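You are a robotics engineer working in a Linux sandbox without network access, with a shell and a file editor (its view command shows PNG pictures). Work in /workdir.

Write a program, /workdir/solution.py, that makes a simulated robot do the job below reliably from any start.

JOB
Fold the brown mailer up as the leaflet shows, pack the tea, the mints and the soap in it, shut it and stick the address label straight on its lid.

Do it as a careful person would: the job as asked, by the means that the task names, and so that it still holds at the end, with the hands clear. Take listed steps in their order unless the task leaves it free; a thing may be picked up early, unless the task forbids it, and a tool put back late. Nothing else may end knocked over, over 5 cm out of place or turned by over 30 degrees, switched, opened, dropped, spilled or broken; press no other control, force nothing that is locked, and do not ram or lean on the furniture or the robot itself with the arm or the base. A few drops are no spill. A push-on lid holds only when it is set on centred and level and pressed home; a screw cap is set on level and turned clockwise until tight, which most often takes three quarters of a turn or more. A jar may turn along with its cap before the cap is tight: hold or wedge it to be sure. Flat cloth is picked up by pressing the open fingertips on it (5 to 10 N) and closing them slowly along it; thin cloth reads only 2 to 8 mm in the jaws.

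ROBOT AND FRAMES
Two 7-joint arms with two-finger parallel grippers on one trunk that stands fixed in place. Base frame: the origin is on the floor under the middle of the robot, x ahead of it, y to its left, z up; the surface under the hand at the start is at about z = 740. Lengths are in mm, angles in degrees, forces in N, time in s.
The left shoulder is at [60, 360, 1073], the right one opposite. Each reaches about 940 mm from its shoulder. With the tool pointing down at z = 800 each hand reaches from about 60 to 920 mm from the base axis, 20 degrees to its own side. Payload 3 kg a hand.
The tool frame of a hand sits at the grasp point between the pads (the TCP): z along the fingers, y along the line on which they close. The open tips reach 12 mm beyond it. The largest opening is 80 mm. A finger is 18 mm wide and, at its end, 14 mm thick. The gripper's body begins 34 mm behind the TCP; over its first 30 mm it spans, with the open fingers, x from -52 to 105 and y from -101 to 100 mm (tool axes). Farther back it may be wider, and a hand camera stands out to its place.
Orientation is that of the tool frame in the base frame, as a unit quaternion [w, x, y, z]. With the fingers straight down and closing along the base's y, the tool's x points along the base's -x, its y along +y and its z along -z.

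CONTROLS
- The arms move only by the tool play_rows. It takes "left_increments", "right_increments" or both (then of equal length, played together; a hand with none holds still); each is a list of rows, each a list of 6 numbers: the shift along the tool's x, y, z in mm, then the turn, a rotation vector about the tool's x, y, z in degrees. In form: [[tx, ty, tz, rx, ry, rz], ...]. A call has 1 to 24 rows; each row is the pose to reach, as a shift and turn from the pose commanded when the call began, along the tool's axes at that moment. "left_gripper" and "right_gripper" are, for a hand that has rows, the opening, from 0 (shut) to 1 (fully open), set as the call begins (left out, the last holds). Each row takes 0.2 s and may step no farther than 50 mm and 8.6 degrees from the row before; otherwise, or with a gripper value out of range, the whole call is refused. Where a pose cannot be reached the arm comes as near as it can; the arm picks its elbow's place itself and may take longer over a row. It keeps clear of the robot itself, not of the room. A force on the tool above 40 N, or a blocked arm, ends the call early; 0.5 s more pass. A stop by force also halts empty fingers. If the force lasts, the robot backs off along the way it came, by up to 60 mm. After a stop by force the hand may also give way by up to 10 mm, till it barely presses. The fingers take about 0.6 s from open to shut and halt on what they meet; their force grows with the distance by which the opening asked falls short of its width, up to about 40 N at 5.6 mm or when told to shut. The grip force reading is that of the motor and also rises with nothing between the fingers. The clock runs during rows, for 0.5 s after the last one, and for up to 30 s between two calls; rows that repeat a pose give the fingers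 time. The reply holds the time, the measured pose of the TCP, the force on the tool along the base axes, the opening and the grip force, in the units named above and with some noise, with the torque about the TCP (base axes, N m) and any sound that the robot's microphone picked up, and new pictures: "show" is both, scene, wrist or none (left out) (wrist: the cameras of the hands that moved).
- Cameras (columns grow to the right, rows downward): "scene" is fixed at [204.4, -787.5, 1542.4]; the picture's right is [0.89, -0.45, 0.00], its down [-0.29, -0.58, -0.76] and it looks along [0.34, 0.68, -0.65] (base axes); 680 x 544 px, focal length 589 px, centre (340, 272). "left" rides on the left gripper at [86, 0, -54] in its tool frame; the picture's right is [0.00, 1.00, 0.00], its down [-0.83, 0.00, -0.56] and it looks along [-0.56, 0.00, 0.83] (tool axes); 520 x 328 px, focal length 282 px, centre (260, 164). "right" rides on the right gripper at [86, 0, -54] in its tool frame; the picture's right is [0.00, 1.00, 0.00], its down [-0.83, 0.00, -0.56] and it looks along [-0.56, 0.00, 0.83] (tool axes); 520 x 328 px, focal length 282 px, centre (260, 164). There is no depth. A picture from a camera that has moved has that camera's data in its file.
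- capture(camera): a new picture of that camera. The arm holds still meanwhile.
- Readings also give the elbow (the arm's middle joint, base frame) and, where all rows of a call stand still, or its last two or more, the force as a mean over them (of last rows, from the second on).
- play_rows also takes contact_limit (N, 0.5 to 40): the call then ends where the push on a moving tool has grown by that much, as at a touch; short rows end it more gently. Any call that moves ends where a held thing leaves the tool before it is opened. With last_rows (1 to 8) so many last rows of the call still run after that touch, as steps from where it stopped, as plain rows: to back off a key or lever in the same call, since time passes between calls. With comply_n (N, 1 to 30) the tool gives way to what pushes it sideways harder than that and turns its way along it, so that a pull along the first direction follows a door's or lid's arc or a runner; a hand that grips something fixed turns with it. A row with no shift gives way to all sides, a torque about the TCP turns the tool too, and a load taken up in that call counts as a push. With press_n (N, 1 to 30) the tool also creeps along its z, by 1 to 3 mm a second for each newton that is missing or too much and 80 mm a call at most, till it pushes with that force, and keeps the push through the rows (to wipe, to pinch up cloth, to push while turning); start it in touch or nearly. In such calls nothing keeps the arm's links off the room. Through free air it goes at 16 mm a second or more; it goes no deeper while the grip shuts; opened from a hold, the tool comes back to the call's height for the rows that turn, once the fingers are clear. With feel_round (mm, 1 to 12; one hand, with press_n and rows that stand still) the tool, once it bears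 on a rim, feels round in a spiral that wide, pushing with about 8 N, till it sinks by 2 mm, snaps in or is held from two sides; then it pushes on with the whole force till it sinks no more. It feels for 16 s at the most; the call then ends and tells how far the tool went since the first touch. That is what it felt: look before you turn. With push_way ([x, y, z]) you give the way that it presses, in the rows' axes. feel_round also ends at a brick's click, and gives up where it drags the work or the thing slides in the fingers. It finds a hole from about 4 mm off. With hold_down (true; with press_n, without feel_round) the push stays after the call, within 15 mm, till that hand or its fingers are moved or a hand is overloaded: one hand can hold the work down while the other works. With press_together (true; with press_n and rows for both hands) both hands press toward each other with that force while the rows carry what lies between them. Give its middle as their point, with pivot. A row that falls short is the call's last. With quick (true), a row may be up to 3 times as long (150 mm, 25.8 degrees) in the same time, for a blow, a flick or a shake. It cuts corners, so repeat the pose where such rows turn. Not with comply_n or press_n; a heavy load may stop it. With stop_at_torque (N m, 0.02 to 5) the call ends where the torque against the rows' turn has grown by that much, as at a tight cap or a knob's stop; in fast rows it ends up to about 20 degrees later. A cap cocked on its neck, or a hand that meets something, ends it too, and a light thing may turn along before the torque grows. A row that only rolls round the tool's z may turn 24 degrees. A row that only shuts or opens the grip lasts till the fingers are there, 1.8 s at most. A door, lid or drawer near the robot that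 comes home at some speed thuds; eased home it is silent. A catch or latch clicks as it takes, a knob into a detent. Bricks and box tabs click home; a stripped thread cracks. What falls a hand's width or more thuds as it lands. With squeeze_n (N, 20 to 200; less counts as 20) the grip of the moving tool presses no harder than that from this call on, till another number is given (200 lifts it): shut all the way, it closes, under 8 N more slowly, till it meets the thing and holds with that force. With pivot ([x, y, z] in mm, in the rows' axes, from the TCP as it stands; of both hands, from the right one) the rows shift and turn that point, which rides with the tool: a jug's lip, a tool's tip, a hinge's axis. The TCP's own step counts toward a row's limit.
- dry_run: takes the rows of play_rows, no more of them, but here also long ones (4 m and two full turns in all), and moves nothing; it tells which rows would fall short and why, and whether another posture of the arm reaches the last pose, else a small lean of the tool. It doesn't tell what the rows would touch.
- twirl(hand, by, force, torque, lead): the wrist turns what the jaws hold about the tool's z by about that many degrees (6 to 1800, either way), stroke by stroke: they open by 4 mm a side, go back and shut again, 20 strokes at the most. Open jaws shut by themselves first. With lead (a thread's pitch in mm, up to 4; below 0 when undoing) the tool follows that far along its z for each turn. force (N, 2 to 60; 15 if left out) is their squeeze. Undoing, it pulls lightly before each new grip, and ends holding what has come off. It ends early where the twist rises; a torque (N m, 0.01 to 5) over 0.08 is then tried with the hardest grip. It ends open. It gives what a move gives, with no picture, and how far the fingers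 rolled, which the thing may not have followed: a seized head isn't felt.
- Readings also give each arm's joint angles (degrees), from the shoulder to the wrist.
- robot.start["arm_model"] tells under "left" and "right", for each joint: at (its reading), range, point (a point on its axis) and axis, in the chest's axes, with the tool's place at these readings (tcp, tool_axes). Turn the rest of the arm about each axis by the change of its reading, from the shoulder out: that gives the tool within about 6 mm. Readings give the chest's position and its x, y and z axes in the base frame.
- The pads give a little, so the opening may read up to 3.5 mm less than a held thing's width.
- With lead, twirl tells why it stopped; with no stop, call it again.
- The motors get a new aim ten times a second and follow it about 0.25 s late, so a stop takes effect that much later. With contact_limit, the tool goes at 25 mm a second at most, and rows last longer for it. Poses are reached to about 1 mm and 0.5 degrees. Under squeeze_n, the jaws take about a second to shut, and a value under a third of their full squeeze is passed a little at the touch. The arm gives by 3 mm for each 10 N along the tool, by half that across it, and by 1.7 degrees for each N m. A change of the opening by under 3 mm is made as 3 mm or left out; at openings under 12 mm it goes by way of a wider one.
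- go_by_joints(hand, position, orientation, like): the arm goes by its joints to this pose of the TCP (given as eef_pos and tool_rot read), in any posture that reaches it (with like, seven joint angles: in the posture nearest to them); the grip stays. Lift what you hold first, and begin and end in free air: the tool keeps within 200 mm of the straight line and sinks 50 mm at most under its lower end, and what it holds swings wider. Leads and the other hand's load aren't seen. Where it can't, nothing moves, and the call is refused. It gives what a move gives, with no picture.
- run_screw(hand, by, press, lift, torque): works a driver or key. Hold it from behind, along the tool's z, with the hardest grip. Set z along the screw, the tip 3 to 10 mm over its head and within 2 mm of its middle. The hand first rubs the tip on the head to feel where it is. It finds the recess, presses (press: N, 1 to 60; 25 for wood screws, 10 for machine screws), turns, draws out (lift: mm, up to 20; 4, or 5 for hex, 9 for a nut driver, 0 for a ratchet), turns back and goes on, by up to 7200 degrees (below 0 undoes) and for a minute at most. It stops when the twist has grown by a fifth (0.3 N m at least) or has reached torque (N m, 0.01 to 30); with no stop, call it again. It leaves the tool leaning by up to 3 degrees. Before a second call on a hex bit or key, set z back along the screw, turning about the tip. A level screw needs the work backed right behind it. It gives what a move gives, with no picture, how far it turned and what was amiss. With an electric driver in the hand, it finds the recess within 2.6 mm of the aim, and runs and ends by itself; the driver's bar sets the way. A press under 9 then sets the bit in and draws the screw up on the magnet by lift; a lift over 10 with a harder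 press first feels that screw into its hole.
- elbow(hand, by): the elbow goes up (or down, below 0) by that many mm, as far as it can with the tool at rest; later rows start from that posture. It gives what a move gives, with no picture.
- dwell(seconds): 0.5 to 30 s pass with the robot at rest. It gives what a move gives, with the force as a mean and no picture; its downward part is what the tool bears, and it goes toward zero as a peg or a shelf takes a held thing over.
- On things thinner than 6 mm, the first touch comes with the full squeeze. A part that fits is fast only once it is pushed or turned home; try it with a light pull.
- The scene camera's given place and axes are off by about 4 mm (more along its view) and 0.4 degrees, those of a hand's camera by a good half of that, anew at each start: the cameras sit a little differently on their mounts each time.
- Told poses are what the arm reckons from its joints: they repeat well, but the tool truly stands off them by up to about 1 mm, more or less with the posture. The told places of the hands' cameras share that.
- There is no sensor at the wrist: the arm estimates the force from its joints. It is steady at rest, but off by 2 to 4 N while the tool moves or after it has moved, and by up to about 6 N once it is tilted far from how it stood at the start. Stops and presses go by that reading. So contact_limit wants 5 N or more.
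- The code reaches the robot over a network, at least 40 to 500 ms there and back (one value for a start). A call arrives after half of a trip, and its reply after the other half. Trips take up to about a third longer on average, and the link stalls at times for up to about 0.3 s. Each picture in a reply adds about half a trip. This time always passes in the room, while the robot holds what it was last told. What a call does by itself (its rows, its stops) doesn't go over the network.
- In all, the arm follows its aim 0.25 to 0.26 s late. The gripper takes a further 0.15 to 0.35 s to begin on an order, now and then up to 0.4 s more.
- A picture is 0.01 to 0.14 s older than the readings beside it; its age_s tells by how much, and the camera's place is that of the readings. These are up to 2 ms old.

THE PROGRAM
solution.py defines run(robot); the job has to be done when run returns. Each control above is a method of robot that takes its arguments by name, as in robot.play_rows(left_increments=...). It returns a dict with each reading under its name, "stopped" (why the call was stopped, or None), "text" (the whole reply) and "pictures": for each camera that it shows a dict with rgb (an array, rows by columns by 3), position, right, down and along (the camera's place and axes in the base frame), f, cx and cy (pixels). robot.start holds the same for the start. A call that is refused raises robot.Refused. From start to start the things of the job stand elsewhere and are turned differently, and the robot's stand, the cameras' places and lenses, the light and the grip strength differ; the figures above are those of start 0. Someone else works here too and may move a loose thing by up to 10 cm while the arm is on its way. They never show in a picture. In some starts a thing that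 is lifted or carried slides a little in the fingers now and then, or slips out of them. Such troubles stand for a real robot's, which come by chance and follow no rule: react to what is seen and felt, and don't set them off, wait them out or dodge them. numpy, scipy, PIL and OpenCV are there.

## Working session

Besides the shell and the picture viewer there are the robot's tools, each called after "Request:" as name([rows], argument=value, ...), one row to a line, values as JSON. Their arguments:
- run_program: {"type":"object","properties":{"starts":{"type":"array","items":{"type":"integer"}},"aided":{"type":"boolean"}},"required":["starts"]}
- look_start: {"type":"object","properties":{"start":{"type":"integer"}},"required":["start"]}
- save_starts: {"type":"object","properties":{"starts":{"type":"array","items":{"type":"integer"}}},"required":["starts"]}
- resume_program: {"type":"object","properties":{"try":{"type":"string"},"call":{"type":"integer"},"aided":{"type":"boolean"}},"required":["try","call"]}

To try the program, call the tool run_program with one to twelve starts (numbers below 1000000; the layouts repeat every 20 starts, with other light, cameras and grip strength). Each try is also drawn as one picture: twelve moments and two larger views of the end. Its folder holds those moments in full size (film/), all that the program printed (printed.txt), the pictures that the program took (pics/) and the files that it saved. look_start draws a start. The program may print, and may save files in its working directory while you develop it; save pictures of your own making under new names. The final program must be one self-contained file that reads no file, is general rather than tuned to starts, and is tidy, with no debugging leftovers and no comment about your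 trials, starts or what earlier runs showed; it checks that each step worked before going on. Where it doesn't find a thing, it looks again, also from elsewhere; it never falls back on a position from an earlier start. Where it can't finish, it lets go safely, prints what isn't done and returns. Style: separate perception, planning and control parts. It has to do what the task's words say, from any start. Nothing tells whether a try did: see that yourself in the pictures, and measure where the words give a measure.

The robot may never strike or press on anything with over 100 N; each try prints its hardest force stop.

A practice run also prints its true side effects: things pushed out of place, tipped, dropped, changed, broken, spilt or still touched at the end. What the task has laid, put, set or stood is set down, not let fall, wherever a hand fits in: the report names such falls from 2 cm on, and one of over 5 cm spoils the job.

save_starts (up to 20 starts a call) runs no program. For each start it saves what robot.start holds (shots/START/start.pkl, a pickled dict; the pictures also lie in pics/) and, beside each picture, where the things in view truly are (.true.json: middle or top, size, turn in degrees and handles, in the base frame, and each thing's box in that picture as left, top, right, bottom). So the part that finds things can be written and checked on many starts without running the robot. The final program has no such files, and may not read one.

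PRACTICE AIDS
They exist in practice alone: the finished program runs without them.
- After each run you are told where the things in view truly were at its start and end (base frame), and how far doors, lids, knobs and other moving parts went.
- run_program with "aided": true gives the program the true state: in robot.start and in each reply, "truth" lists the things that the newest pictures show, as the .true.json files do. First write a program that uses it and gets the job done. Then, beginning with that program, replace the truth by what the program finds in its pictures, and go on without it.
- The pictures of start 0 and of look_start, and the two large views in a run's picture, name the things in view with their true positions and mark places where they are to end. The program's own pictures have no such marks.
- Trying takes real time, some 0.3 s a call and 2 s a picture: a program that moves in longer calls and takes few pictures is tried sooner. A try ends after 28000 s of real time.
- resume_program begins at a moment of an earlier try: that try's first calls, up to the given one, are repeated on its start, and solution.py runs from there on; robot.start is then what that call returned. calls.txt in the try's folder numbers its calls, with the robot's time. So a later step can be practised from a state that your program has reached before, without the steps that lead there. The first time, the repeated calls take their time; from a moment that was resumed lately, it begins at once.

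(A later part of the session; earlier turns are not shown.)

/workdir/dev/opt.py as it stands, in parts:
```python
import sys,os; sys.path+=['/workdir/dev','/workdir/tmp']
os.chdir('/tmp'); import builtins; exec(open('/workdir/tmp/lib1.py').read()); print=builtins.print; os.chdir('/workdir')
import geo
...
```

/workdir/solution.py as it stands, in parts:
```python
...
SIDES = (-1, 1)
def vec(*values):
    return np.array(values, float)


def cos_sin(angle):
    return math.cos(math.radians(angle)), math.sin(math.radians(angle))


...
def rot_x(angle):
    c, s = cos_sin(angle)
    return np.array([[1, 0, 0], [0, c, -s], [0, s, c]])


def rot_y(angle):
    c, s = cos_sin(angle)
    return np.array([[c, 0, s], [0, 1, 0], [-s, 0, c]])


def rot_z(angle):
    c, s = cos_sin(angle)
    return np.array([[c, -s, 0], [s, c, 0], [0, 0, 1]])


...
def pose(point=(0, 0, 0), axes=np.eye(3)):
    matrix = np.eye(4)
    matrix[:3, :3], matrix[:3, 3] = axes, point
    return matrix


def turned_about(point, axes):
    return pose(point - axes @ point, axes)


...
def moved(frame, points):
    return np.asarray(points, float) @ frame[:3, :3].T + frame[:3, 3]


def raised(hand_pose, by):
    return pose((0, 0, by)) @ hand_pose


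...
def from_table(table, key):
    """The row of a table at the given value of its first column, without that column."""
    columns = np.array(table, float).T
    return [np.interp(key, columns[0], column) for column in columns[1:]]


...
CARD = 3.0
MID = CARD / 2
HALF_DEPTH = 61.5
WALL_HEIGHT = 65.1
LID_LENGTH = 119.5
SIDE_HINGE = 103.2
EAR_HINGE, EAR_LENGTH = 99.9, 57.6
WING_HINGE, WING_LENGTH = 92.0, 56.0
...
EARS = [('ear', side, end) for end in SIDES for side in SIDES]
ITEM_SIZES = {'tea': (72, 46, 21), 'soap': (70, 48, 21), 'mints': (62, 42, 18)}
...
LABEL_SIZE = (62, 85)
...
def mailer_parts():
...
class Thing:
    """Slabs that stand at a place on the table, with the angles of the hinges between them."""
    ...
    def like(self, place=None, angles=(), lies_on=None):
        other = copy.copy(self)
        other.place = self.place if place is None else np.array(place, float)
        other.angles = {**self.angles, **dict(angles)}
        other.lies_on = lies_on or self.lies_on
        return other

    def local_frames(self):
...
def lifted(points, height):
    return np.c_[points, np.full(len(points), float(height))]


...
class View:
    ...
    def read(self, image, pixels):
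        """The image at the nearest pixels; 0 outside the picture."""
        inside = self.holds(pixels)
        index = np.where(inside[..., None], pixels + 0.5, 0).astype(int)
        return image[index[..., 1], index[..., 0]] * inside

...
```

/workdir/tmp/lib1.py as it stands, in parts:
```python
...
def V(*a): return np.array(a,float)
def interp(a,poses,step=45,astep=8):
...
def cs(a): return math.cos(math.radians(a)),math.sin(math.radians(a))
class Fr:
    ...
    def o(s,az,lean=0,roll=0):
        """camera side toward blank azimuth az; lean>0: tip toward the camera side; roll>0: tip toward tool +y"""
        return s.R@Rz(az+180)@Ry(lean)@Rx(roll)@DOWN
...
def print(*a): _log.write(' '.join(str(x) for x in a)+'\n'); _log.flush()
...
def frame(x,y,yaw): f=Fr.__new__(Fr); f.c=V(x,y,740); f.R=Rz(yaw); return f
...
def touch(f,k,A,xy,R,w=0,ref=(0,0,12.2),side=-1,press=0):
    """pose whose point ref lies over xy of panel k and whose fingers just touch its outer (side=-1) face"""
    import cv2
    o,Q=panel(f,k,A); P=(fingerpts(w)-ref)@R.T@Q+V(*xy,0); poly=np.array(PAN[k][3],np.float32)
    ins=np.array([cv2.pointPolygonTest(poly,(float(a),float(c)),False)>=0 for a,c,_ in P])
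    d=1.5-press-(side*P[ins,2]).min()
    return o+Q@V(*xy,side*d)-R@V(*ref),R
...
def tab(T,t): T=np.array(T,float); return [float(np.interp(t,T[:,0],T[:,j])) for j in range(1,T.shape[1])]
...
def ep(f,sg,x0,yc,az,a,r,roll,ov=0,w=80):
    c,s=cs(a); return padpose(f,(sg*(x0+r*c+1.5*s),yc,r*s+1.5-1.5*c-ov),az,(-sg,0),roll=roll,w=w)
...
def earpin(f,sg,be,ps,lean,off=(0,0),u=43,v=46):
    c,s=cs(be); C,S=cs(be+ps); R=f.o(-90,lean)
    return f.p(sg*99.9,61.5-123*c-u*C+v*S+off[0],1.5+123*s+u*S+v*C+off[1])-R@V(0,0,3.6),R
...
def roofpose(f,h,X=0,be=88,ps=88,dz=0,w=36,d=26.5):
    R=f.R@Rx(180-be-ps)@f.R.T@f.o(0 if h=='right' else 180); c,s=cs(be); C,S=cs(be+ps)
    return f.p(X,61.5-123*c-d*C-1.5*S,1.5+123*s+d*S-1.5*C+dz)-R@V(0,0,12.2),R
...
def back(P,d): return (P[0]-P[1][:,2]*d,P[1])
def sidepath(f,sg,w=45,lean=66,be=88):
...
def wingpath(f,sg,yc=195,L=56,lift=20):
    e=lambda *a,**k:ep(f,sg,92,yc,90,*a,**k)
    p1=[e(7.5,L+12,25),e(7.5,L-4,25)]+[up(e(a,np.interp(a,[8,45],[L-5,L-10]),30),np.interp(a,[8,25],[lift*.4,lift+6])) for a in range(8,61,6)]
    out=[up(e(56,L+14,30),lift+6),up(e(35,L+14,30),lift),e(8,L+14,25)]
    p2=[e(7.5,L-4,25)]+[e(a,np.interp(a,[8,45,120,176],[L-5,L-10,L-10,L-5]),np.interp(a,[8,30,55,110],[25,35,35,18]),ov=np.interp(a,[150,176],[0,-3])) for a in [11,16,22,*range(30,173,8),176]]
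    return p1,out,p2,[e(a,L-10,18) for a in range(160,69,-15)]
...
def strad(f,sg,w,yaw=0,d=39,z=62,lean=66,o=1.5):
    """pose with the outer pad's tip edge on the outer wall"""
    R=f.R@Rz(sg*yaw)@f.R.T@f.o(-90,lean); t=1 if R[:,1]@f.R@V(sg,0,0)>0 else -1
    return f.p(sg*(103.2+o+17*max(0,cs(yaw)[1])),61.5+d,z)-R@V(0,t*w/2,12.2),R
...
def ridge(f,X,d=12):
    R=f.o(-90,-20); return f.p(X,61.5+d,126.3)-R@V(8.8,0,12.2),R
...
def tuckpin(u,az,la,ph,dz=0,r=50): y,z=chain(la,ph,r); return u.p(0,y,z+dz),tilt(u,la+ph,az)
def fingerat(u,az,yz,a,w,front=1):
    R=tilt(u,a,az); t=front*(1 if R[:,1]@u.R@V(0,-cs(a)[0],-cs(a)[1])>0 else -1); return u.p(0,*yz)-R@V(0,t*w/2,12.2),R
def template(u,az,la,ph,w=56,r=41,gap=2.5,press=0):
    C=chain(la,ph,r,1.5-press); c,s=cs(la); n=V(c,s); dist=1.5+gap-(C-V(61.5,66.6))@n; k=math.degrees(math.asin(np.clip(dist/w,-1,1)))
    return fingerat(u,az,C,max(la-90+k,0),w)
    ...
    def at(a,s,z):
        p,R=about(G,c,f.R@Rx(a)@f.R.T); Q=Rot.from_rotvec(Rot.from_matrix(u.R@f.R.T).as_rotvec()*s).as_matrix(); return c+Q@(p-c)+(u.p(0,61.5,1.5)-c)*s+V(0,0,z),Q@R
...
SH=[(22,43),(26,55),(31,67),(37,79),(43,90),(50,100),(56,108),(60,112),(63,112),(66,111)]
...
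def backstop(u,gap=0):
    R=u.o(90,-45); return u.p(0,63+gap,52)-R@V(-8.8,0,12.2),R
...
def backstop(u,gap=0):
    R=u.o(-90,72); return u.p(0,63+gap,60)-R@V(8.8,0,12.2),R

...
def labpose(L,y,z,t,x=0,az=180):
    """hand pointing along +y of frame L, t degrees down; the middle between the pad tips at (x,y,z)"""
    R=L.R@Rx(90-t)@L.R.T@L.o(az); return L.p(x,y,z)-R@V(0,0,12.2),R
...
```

View /workdir/tmp/a.png

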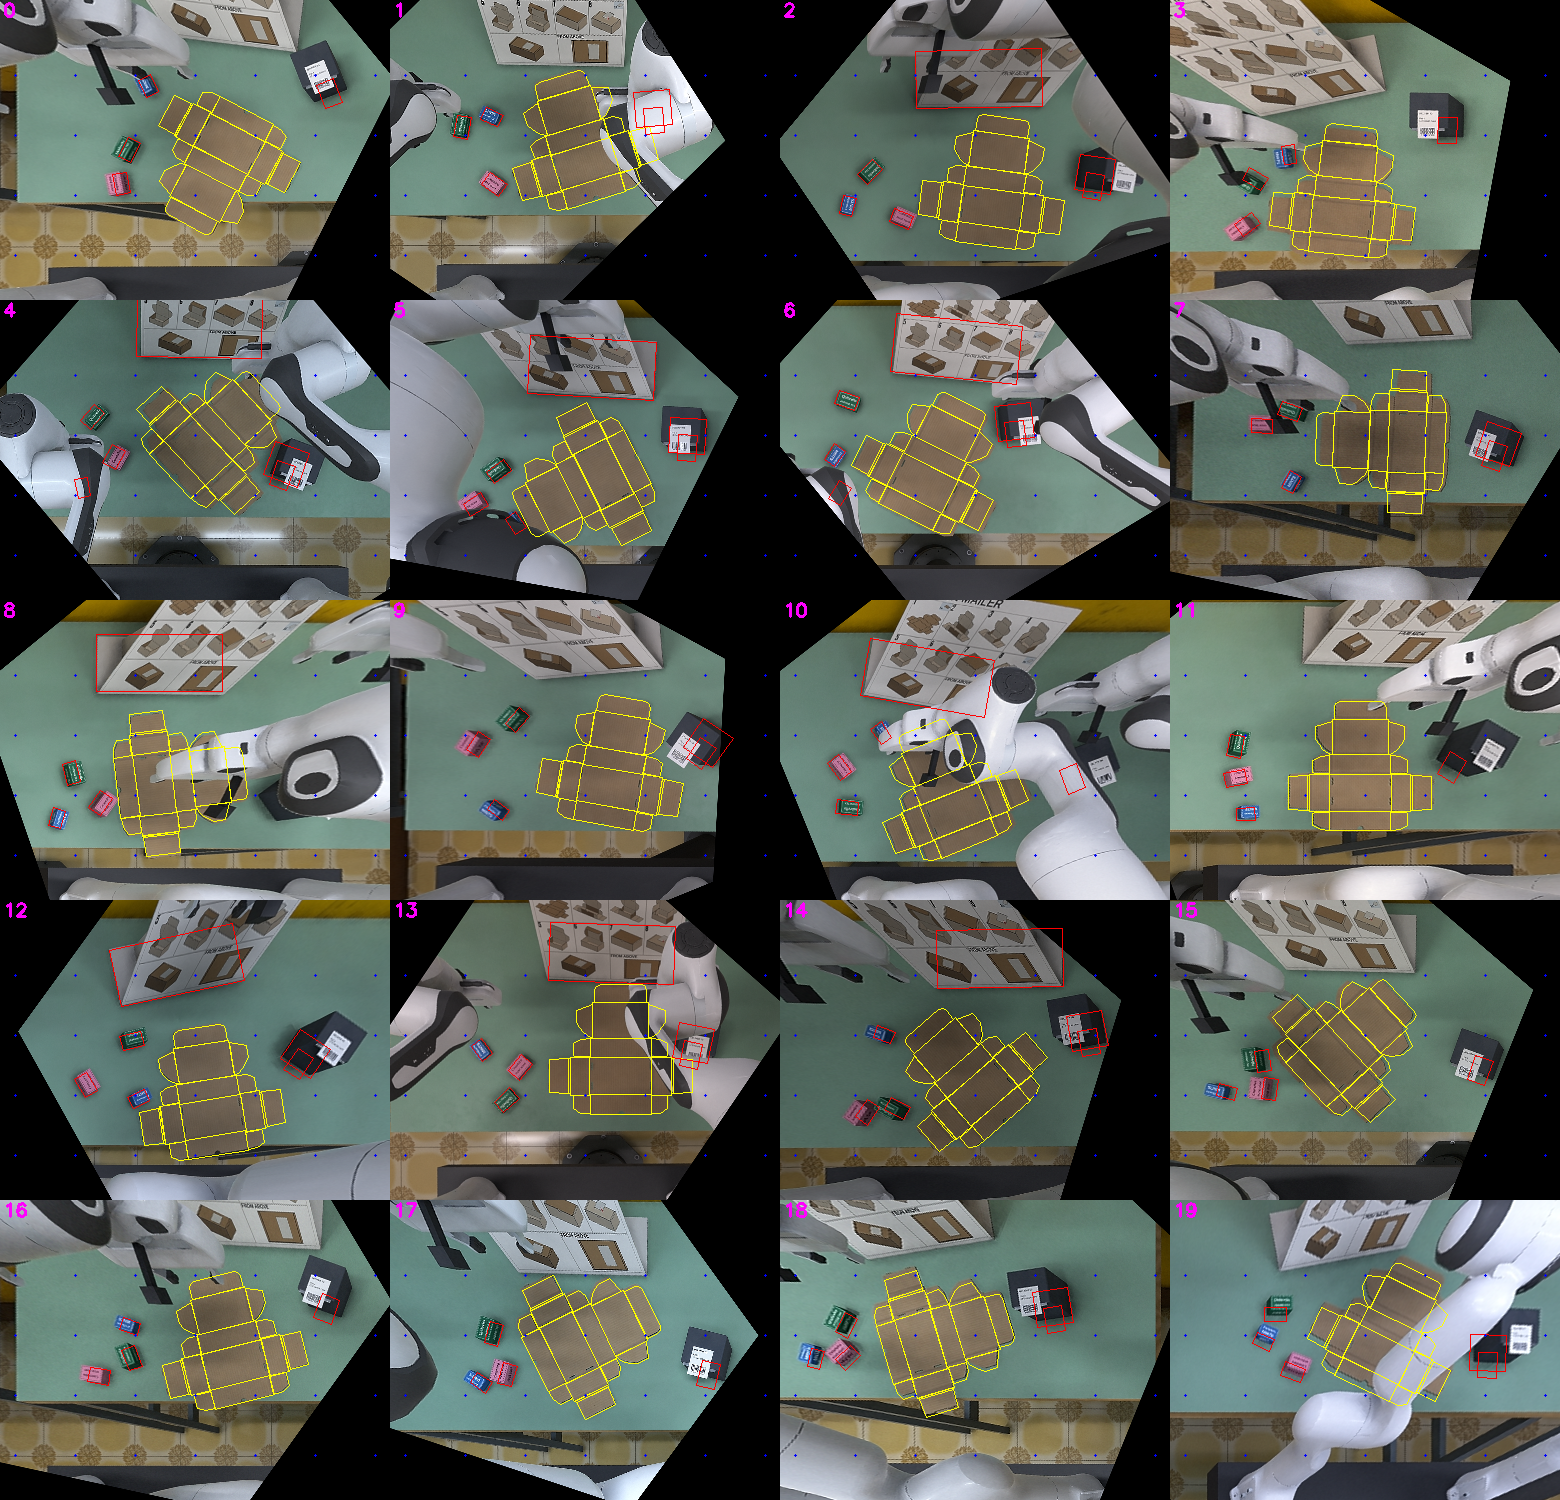

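```bash
cd /workdir
cat > src/40_arm.py <<'E'
# ======================================================================================
# Planning: the arms
# ======================================================================================

# The right arm as (length, offset, quarter twists) of its links and tool; the left arm mirrors it.
LINKS = [(0, 333, 0), (0, 0, -1), (0, 316, 1), (82.5, 0, 1), (-82.5, 384, -1), (0, 0, 1), (88, 0, 1), (0, 207, 0)]
JOINT_SIGN = vec(1, 1, 1, -1, 1, -1, 1)
JOINT_ZERO = vec(0, 0, 0, 0, 0, 180, 45)
JOINT_LOW = vec(-120, -70, -130, 30, -164, -33, -209)
JOINT_HIGH = vec(130, 99, 130, 174, 164, 179, 119)
TOOL_TURN = 135
ARM_FOOT = vec(60, -360, 740)
SHOULDER = ARM_FOOT + (0, 0, 333)
MIRROR = np.diag([1.0, -1, 1, 1])
# Balls that cover an arm: link (7 is the tool), centre in the link's frame, radius.
BALLS = np.array(
    [(2, 0, 0, z, 62) for z in (-220, -145, -70)] + [(3, 0, 0, z, 62) for z in (-50, 50)]
    + [(4, 0, 0, z, 60) for z in (-290, -215)] + [(4, 0, 82, z, 34) for z in (-160, -115, -70)]
    + [(4, 0, 75, 0, 52), (6, 40, 40, 82, 30)] + [(5, 0, 0, z, 52) for z in (-65, 5)]
    + [(6, 0, 0, z, 48) for z in (-40, 10, 60)]
    + [(7, 0, y, z, 27) for y in (-80, -40, 0, 40, 80) for z in (-58, -95)]
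    + [(7, 90, 0, -63, 19), (7, 55, 0, -82, 12), (7, -36, 0, -63, 24)]
    + [(7, 0, side * y, z, 13) for side in SIDES for y, z in ((12, 1), (44, 1), (56, -22))], float)
RADII = BALLS[:, 4]
UPPER_ARM, ON_HAND = BALLS[:, 0] < 4, BALLS[:, 0] == 7


def link_frames(joints):
    """Frames (3 x 4) of the right arm's links and tool, for any stack of postures."""
    angles = [*np.moveaxis(np.radians(JOINT_SIGN * joints + JOINT_ZERO), -1, 0)[..., None], math.radians(TOOL_TURN)]
    frames = np.empty((*joints.shape[:-1], 8, 3, 4))
    x, y, z, origin = *np.eye(3), ARM_FOOT
    for i, (length, offset, twist) in enumerate(LINKS):
        if twist:
            y, z = twist * z, -twist * y
        origin = origin + length * x + offset * z
        c, s = np.cos(angles[i]), np.sin(angles[i])
        x, y = c * x + s * y, c * y - s * x
        for column, values in enumerate((x, y, z, origin)):
            frames[..., i, :, column] = values
    return frames


def as_right(hand, poses):
    return poses if hand == 'right' else MIRROR @ poses @ MIRROR


def tool_pose(hand, joints):
    return as_right(hand, np.vstack([link_frames(joints)[7], (0, 0, 0, 1)]))


def arm_balls(hand, joints):
    frames = link_frames(joints)[..., BALLS[:, 0].astype(int), :, :]
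    centres = np.einsum('...bij,bj->...bi', frames, lifted(BALLS[:, 1:4], 1))
    return centres if hand == 'right' else centres * (1, -1, 1)


def ball_gaps(balls_a, balls_b, radii_a=RADII, radii_b=RADII):
    squares = (balls_a ** 2).sum(-1)[..., None] + (balls_b ** 2).sum(-1)[..., None, :]
    return np.sqrt(abs(squares - 2 * balls_a @ balls_b.swapaxes(-1, -2))) - radii_a[:, None] - radii_b


def postures_at(goals, spacing):
    """The right arm's postures at the tool's poses, for a row of angles of its last joint: (pose index, joints)."""
    def dot(a, b):
        return (a * b).sum(-1, keepdims=True)

    def shoulder_from_wrist(elbow):
        return 82.5 - 82.5 * np.cos(elbow) - 316 * np.sin(elbow), 82.5 * np.sin(elbow) - 316 * np.cos(elbow) - 384

    last = np.arange(JOINT_LOW[6] + spacing / 2, JOINT_HIGH[6], spacing) + JOINT_ZERO[6]
    q7, wrist_way, shoulder_way = np.array(list(itertools.product(np.radians(last), SIDES, SIDES))).T[..., None]
    tool_x, tool_y, tool_z, point = np.moveaxis(goals[:, None, :3], -1, 0)
    turn = q7 + math.radians(TOOL_TURN)
    x6, y6 = np.cos(turn) * tool_x - np.sin(turn) * tool_y, -tool_z
    reach = SHOULDER - point + 207 * tool_z + 88 * x6
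    elbows = np.radians(np.linspace(-178, -28, 300))
    q4 = np.interp(np.sqrt(dot(reach, reach)), np.hypot(*shoulder_from_wrist(elbows)), elbows, np.nan, np.nan)
    across, along = shoulder_from_wrist(q4)
    share = along / np.hypot(dot(reach, x6), dot(reach, y6))
    q6 = np.arctan2(dot(reach, x6), dot(reach, y6)) + wrist_way * np.arccos(np.where(abs(share) <= 1, share, np.nan))
    x5, y4 = np.cos(q6) * x6 - np.sin(q6) * y6, np.sin(q6) * x6 + np.cos(q6) * y6
    x4 = (reach - along * y4) / across
    q5 = np.arctan2(-dot(x5, np.cross(x4, y4)), dot(x5, x4))
    x3, z3 = np.cos(q4) * x4 - np.sin(q4) * y4, np.sin(q4) * x4 + np.cos(q4) * y4
    q1 = np.arctan2(shoulder_way * z3[..., 1:2], shoulder_way * z3[..., :1])
    q2 = shoulder_way * np.arccos(z3[..., 2:].clip(-1, 1))
    q3 = np.arctan2(shoulder_way * np.cross(z3, x3)[..., 2:], -shoulder_way * x3[..., 2:])
    angles = np.degrees(np.concatenate(np.broadcast_arrays(q1, q2, q3, q4, q5, q6, q7), -1))
    joints = JOINT_LOW + (JOINT_SIGN * (angles - JOINT_ZERO) - JOINT_LOW) % 360
    valid = (joints < JOINT_HIGH).all(-1)
    return np.nonzero(valid)[0], joints[valid]


def followed(joints, goals):
    """The postures that the right arm takes for nearby poses: it moves its joints as little as it can."""
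    for _ in range(2):
        frames = link_frames(joints)
        tool, axes = frames[:, 7], frames[:, :7, :, 2] * JOINT_SIGN[:, None]
        miss = np.c_[(goals[:, :3, 3] - tool[..., 3]) / 1000, np.cross(tool[..., :3], goals[:, :3, :3], axis=1).sum(2) / 2]
        effect = np.concatenate([np.cross(axes, tool[:, None, :, 3] - frames[:, :7, :, 3]) / 1000, axes], 2)
        change = effect @ np.linalg.solve(effect.swapaxes(1, 2) @ effect + 1e-6 * np.eye(6), miss[..., None])
        joints = joints + np.degrees(change[..., 0])
    return joints


def joint_tracks(hand, paths, spacing):
    """The ways in which an arm can follow each of the paths: (path index, joints along it, degrees to spare)."""
    paths = as_right(hand, paths)
    index, joints = postures_at(paths[:, 0], spacing)
    tracks = np.repeat(joints[:, None], paths.shape[1], 1)
    spare, alive = np.full(len(index), 25.0), np.arange(len(index))
    for k in range(paths.shape[1]):
        before = tracks[alive, max(k - 1, 0)]
        tracks[alive, k] = joints = followed(before, paths[index[alive], k])
        margins = np.c_[joints - JOINT_LOW, JOINT_HIGH - joints, 40 - 1.2 * abs(joints - before), spare[alive]]
        spare[alive] = margins.min(1)
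        alive = alive[spare[alive] > 1]
    return index[alive], tracks[alive], spare[alive]
E
cat > tmp/t1.py <<'E'
import sys,time; sys.path+=['/workdir']
from solution import *
rng=np.random.default_rng(0)
Q=rng.uniform(JOINT_LOW,JOINT_HIGH,(300,7)); G=np.array([tool_pose('right',q) for q in Q])
t=time.time(); i,J=postures_at(G,20); print(time.time()-t,len(i)/300)
E=np.array([abs(tool_pose('right',j)-G[k]).max() for k,j in zip(i,J)]); print(E.max(),np.median(E))
print(tool_pose('left',vec(9.4,-4.7,5.3,134.6,0.6,50.1,14.3)).round(2))
J=np.tile(J,(10,1)); I=np.tile(i,10); t=time.time(); followed(J,G[I]); print((time.time()-t)/len(J)*1e6,'us')
t=time.time(); arm_balls('left',J); print((time.time()-t)/len(J)*1e6,'us')
E
./build; python tmp/t1.py
```

```text
0.01803874969482422 7.83
0.16053598597443397 0.0015807099342737274
[[-1.0000e+00 -0.0000e+00 -0.0000e+00  5.3562e+02]
 [-0.0000e+00  1.0000e+00 -0.0000e+00  2.3481e+02]
 [ 0.0000e+00 -0.0000e+00 -1.0000e+00  1.0045e+03]
 [ 0.0000e+00  0.0000e+00  0.0000e+00  1.0000e+00]]
5.900621312686665 us
3.508204041566682 us
```

```bash
cd /workdir && cat > src/50_moves.py <<'E'
# ======================================================================================
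# Planning: the hands' paths
#
# They are given in the frame of the thing that is worked on, for the mailer's side at +x and
# its end at +y; a Leg mirrors them to the others.
# ======================================================================================

TIP, FINGER_HALF, FINGER_THICK = 12.2, 8.8, 14.2
DOWN = np.diag([-1.0, 1, -1])
MAILER = Thing(mailer_parts())
SQUARE = 88.0
EAR_SPOT = vec(EAR_HINGE + 46, -HALF_DEPTH - 43, MID)
EAR_PAD = vec(0, 0, 3.6)
SIDE_LEAN, SIDE_OPENING = 66, 45
STRADDLE = 56
LID_TOP = 66.5
LABEL_SHIFT, LABEL_LEAN = 19.0, 55
# Where the things go in the box: x, the hand's roll, the height of its fingertips.
SLOTS = {'tea': (-49, -12, 17), 'soap': (49, 12, 17), 'mints': (0, 0, 26)}
ITEM_LEAN, ITEM_DEPTH = 12, 13


def facing(direction, lean=0):
    """Fingers down with the camera toward the direction; a lean swings the fingertips that way."""
    return rot_z(direction + 180) @ rot_y(lean) @ DOWN


def hand_at(point, axes, spot=(0, 0, TIP)):
    """The pose that brings a spot of the hand to the point."""
    return pose(point - axes @ spot, axes)


def pressing(point, direction, lean):
    """The lowest edge of the leaning fingertips on the point."""
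    return hand_at(point, facing(direction, lean), (-math.copysign(FINGER_HALF, lean), 0, TIP))


def from_above(hand_pose, height):
    return [raised(hand_pose, height), hand_pose]


def on_its_back(back, front):
    return MAILER.like(angles={**dict.fromkeys(EARS, 90), 'back': back, 'front': front}, lies_on='back').local_frames()


# ---- Ears and wings: the outer pad of the open hand takes the flap over to lie flat, and it springs back to upright.

def at_flap(hinge, y, angle, radius, roll, lift=0):
    c, s = cos_sin(angle)
    point = (hinge + radius * c + MID * s, y, radius * s + MID - MID * c + lift)
    return hand_at(point, rot_y(roll) @ facing(90), (0, 40, TIP))


def at_ear(angle, beyond, roll=2.5, lift=0):
    return at_flap(EAR_HINGE, 92, angle, EAR_LENGTH + beyond, roll, lift)


def at_wing(angle, beyond, roll, lift=0):
    return at_flap(WING_HINGE, 195, angle, WING_LENGTH + beyond, roll, lift)


def ear_lift(beyond, lift):
    """The pad, pressed against the flat ear's edge, takes it up by friction."""
    return [at_ear(angle, beyond, np.interp(angle, (10, 45), (2.5, 30)), lift)
            for angle in (0, 1, 2, 4, 6, 8, *range(10, 56, 3))]


def flap_over(at, last_roll, last_lift):
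    """The finger goes under a flap that stands a little up, takes it over, and lets it come back."""
    over = [at(angle, *from_table([(8, -5, 25, 0), (30, -8, 35, 0), (50, -10, 35, 0), (110, -10, last_roll, 0),
                                   (150, -10 + last_lift, last_roll, 0),
                                   (176, -10 + 1.7 * last_lift, last_roll, last_lift)], angle))
            for angle in (11, 16, 22, *range(30, 173, 8), 176)]
    return [at(7.5, 1, 25), at(7.5, -4, 25)] + over + [at(angle, -10, last_roll) for angle in range(164, 69, -12)]


BASE_HOLD = pressing((-52, -3, CARD), -90, -25)
EAR_START = at_ear(0, 6)
EAR_RELEASE = [at_ear(55, 9, 30), at_ear(40, 9, 30), at_ear(25, 9, 28), at_ear(8, 9, 25)]
EAR_OVER = flap_over(at_ear, 3, 0)
WING_START = at_wing(7.5, 12, 25)
WING_LIFT = [at_wing(7.5, -4, 25)] + [at_wing(angle, *from_table([(8, -5, 30, 8), (25, -7, 30, 26), (45, -10, 30, 26)], angle))
                                      for angle in range(8, 61, 6)]
WING_RELEASE = [at_wing(56, 14, 30, 26), at_wing(35, 14, 30, 20), at_wing(8, 14, 25)]
WING_OVER = flap_over(at_wing, 18, 3)
RIDGE_HOLD = pressing((-40, HALF_DEPTH + 12, 126.3), -90, -20)
RIDGE_TILT = [turned_about(vec(0, 60, 0), rot_x(angle)) @ RIDGE_HOLD for angle in range(10)]


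# ---- Front and back wall: a hand on a front ear swings the base up till the mailer lies on its back.

def ear_pinch(back, front, lean, spot=EAR_SPOT):
    return hand_at(moved(on_its_back(back, front)['ear', 1, -1], spot), facing(-90, lean), EAR_PAD)


def swing(folds):
    """The pinching hand by the sum of the two walls' angles."""
    table = [(0, 0, 0, 0), (25, 25, 0, -5), (50, 50, 0, -10), (80, 75, 5, -12), (96, 80, 16, -12), (140, 85, 55, 30),
             (2 * SQUARE, SQUARE, SQUARE, 65)]
    return [ear_pinch(*from_table(table, fold)) for fold in folds]


SWING_HELD = swing([0, *range(1, 16, 2), *range(18, 51, 4), *range(54, 97, 3)])
SWING_FREE = [raised(hand_pose, -4) for hand_pose in swing(range(100, 177, 4))]
BACK_HOLD = pressing((0, 104, CARD), -90, 45)
BACK_LEAVE = [pose(shift) @ BACK_HOLD for shift in ((0, 10, 15), (-60, 70, 90))]
ROOF_HOLD = hand_at(moved(on_its_back(SQUARE, SQUARE)['front'], (0, -HALF_DEPTH - 26.5, 0)),
                    rot_x(180 - 2 * SQUARE) @ facing(180))


# ---- Side walls: the inner finger swings the wall round and rolls its lining in; then the jaws squeeze both.

def at_side(out, along, height, lean):
    return hand_at((SIDE_HINGE + out, HALF_DEPTH + along, height), facing(-90, lean),
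                   (0, (SIDE_OPENING + FINGER_THICK) / 2, TIP))


def side_fold():
    def swinging(angle, height=96, lean=0):
        c, s = cos_sin(angle)
        off = MID + FINGER_HALF * c + FINGER_THICK / 2 * s
        return at_side(116 * c + off * s, 116 * s - off * c - height * cos_sin(SQUARE)[0], height, lean)

    def rolling(angle):
        c, s = cos_sin(angle)
        radius, off = 52 - angle / 18, MID + FINGER_THICK / 2 * c + 3.7 * s
        return at_side(off * c - (radius + 2) * s, 63 + (5 + off) * s + radius * c, 62, SIDE_LEAN)

    upright = ((84, 96, 10), (86, 96, 30), (88, 96, 50), (89, 90, SIDE_LEAN), (90, 62, SIDE_LEAN))
    return ([swinging(angle) for angle in range(0, 81, 8)] + [swinging(*row) for row in upright]
            + [rolling(angle) for angle in range(0, 91, 9)]
            + [at_side(3 - SIDE_OPENING - FINGER_THICK / 2, along, 62, SIDE_LEAN) for along in (66, 60, 54, 48, 42, 39)])


def over_side(opening, twist=0, along=39, height=62):
    """The jaws on both sides of a side wall, the outer pad on it."""
    out = MID + 17 * max(0, cos_sin(twist)[1])
    return hand_at((SIDE_HINGE + out, HALF_DEPTH + along, height), rot_z(twist) @ facing(-90, SIDE_LEAN),
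                   (0, -opening / 2, TIP))


SIDE_START = at_side(116, -26, 96, 0)
SIDE_FOLD = side_fold()
SIDE_SQUEEZE = [(33, over_side(34)), (23, over_side(24, 4)), (0, over_side(18, 6))]
SIDE_LOCK = [over_side(13, -14), over_side(10), over_side(11, 9)]
WALL_PINCH = over_side(9.7, along=48, height=95)
BACK_CREASE = vec(0, HALF_DEPTH, MID)
UPRIGHT_SHIFT = 110
UPRIGHTING = [raised(WALL_PINCH, 15)] + [
    pose((0, UPRIGHT_SHIFT * angle / 90, lift)) @ turned_about(BACK_CREASE, rot_x(angle)) @ WALL_PINCH
    for angle, lift in [(angle, 25) for angle in range(10, 91, 10)] + [(90, 6)]]
UPRIGHT_PINCH = turned_about(BACK_CREASE, rot_x(90)) @ WALL_PINCH


# ---- Packing.

def item_grasp(name):
    return hand_at((0, 0, ITEM_SIZES[name][2] - ITEM_DEPTH), facing(180, -ITEM_LEAN))


def item_release(name):
    x, roll, height = SLOTS[name]
    return hand_at((x, -8, height), rot_y(-roll) @ facing(-90, -ITEM_LEAN))


# ---- Shutting: a pinch on the tuck bends it and the lid; then the open hand straddles both and leads the tuck in.

def on_tuck(lid, tuck, radius, off=0):
    """A point of the tuck, with the lid bent forward from upright and the tuck from the lid."""
    (c, s), (c2, s2) = cos_sin(lid), cos_sin(lid + tuck)
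    return vec(0, HALF_DEPTH - LID_LENGTH * s - radius * s2 + off * c2, MID + WALL_HEIGHT + LID_LENGTH * c + radius * c2 + off * s2)


def on_lid(lid, radius, off):
    c, s = cos_sin(lid)
    return vec(0, HALF_DEPTH - radius * s + off * c, MID + WALL_HEIGHT + radius * c + off * s)


def tuck_pinch(lid, tuck, sink):
    return pose(on_tuck(lid, tuck, 50) - (0, 0, sink), rot_x(lid + tuck) @ facing(0))


def straddling(lid, tuck):
    """The front pad on the tuck, the rear finger just over the lid."""
    point = on_tuck(lid, tuck, 41, MID)
    under = 4 - (point - on_lid(lid, 0, 0)) @ vec(0, *cos_sin(lid))
    tilt = max(lid - 90 + math.degrees(math.asin(min(under / STRADDLE, 1))), 0)
    return hand_at(point, rot_x(tilt) @ facing(0), (0, STRADDLE / 2, TIP))


def lid_press(lid, radius, tilt, sink):
    return hand_at(on_lid(lid, radius, MID - sink), rot_x(tilt) @ facing(0), (0, -STRADDLE / 2, TIP))


BACKSTOP = hand_at((0, 63, 60), facing(-90, 72), (FINGER_HALF, 0, TIP))
BACKSTOP_WAY = [pose((0, 40, 120)) @ BACKSTOP, pose((0, 15, 0)) @ BACKSTOP, BACKSTOP]
TUCK_BEND = ([tuck_pinch(min(6, tuck / 5), tuck, min(3, tuck / 3)) for tuck in range(0, 93, 4)]
             + [tuck_pinch(lid, np.interp(lid, (6, 16, 50), (88, 72, 38)), 3) for lid in range(6, 51, 2)]
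             + [tuck_pinch(lid, *from_table([(22, 46, 0), (46, 42, 3)], lid)) for lid in range(46, 21, -4)])
TUCK_IN = [straddling(*row) for row in ((22, 43), (26, 55), (31, 67), (37, 79), (43, 90), (50, 100), (56, 108),
                                        (60, 112), (63, 112), (66, 111))]
LID_DOWN = [lid_press(*row) for row in ((67, 76, 20, 2), (69, 79, 10, 3), (71, 82, 0, 4), (75, 88, -5, 5),
                                        (80, 96, -5, 5), (85, 104, -5, 5), (90, 108, -5, 5))]


# ---- The label: it hangs from its near end, is laid far end first, and is pressed on along its length.

def label_hold(x, y, height):
    return hand_at((x, y, height), rot_x(LABEL_LEAN) @ facing(180))


LABEL_PICK = [label_hold(0, y, height) for y, height in ((-75, 160), (-60, 80), (-29, 80))]
LABEL_PEEL = [label_hold(0, y, height) for y, height in ((-26, 90), (-20, 105), (-10, 125), (-10, 200))]


def label_laying(x):
    return [label_hold(x, -14, 220), label_hold(x, -14, 125)] + [
        label_hold(x, LABEL_SIZE[1] / 2 - math.sqrt((73.2 + over / 30) ** 2 - over ** 2), LID_TOP + over)
        for over in (49, 44, 38, 32, 26, 20)]


def label_press(x, y):
    return pressing((x, y, LID_TOP), 90, -20)
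E
./build; cat > tmp/t2.py <<'E'
import sys,os; sys.path+=['/workdir']
import solution as S, numpy as np
os.chdir('/tmp'); src=open('/workdir/tmp/lib1.py').read().replace('#ARM',open('/workdir/tmp/arm_old.py').read()); G={}; exec(src,G); globals().update({k:v for k,v in G.items() if k!='print'})
f=frame(0,0,0); f.c=V(0,0,0)
def cmp(n,A,B):
    assert len(A)==len(B),(n,len(A),len(B))
    print(n,round(max(abs(a[:3,3]-b[0]).max() for a,b in zip(A,B)),2),round(max(abs(a[:3,:3]-b[1]).max() for a,b in zip(A,B))*57,2))
e=lambda *a,**k:ep(f,1,99.9,92,90,*a,**k); L=57.6
cmp('over',S.EAR_OVER,[e(7.5,L+1,25),e(7.5,L-4,25)]+[e(a,np.interp(a,[8,45],[L-5,L-10]),np.interp(a,[8,30,55,110],[25,35,35,3])) for a in [11,16,22,*range(30,173,8),176]]+[e(a,L-10,3) for a in range(164,69,-12)])
H=touch(f,'base',{},(0,0),f.o(-90,-25),80,side=1); cmp('hold',[S.BASE_HOLD],[(H[0]+V(-52,5,0),H[1])])
p1,out,p2,p3=wingpath(f,1); cmp('w1',[S.WING_START]+S.WING_LIFT+S.WING_RELEASE,p1+out); cmp('w2',S.WING_OVER[1:-8],p2)
cmp('ridge',[S.RIDGE_HOLD,S.ROOF_HOLD,S.BACK_HOLD,S.BACKSTOP],[ridge(f,-40),roofpose(f,'left'),touch(f,'bw',{},(0,98),f.o(-90,45),80,side=1),backstop(f)])
T=[(0,0,0,0),(25,25,0,-5),(50,50,0,-10),(80,75,5,-12),(96,80,16,-12),(140,85,55,30),(176,88,88,65)]
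cmp('swing',S.SWING_FREE,[earpin(f,1,*tab(T,t),off=(0,-4)) for t in range(100,177,4)])
st,sw,ro,pu=sidepath(f,1); cmp('side',[S.SIDE_START]+S.SIDE_FOLD,[st]+sw+ro+pu)
cmp('sq',[p for _,p in S.SIDE_SQUEEZE]+S.SIDE_LOCK,[strad(f,1,max(W,17),y,o=2) for W,y in((33,0),(23,4),(0,6))]+[strad(f,1,13,-14),strad(f,1,10,0),strad(f,1,11,9)])
cmp('tuck',S.TUCK_BEND[:24],[tuckpin(f,0,min(6,x/5),x,-min(3,x/3)) for x in range(0,93,4)])
P=[template(f,0,*x) for x in SH]; cmp('in',S.TUCK_IN,P); end=P[-1];u=f;az=0
t=1 if end[1][:,1]@u.R[:,1]>0 else -1; rear=(u.R.T@(end[0]+end[1]@V(0,t*28,12.2)-u.c))[1:]; r2=np.linalg.norm(rear-V(61.5,66.6)); a0=math.degrees(math.asin(end[1][:,2]@u.R[:,1])); print('r2',r2,a0)
on=lambda la,r,a,pr=0:fingerat(u,az,V(61.5,66.6)+r*V(-cs(la)[1],cs(la)[0])+(1.5-pr)*V(*cs(la)),a,56,-1)
cmp('down',S.LID_DOWN,[on(67,r2,a0,2),on(69,r2+3,a0-10,3),on(71,r2+6,0,4),on(75,r2+12,-5,5),on(80,r2+20,-5,5),on(85,r2+28,-5,5),on(90,r2+32,-5,5)])
cmp('lay',S.label_laying(0)[2:],[labpose(f,42.5-math.sqrt((74.8-(49-d)/30)**2-d*d),66.5+d,35) for d in(49,44,38,32,26,20)])
print(S.item_release('soap').round(2),S.item_grasp('soap').round(2))
E
python tmp/t2.py
```

```text
over 1.24 2.01
hold 0.02 0.0
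w1 0.25 0.0
w2 0.68 1.04
ridge 0.22 0.0
swing 0.0 0.0
side 0.0 0.0
sq 1.0 0.0
tuck 0.0 0.0
in 0.0 0.0
r2 70.22515431355566 25.86625939245954
down 5.77 5.69
lay 0.04 0.0
[[ 4.000e-02 -9.800e-01  2.000e-01  4.652e+01]
 [-9.800e-01  0.000e+00  2.100e-01 -1.054e+01]
 [-2.000e-01 -2.100e-01 -9.600e-01  2.867e+01]
 [ 0.000e+00  0.000e+00  0.000e+00  1.000e+00]] [[-0.98  0.    0.21 -2.54]
 [ 0.    1.   -0.    0.  ]
 [-0.21  0.   -0.98 19.93]
 [ 0.    0.    0.    1.  ]]
```

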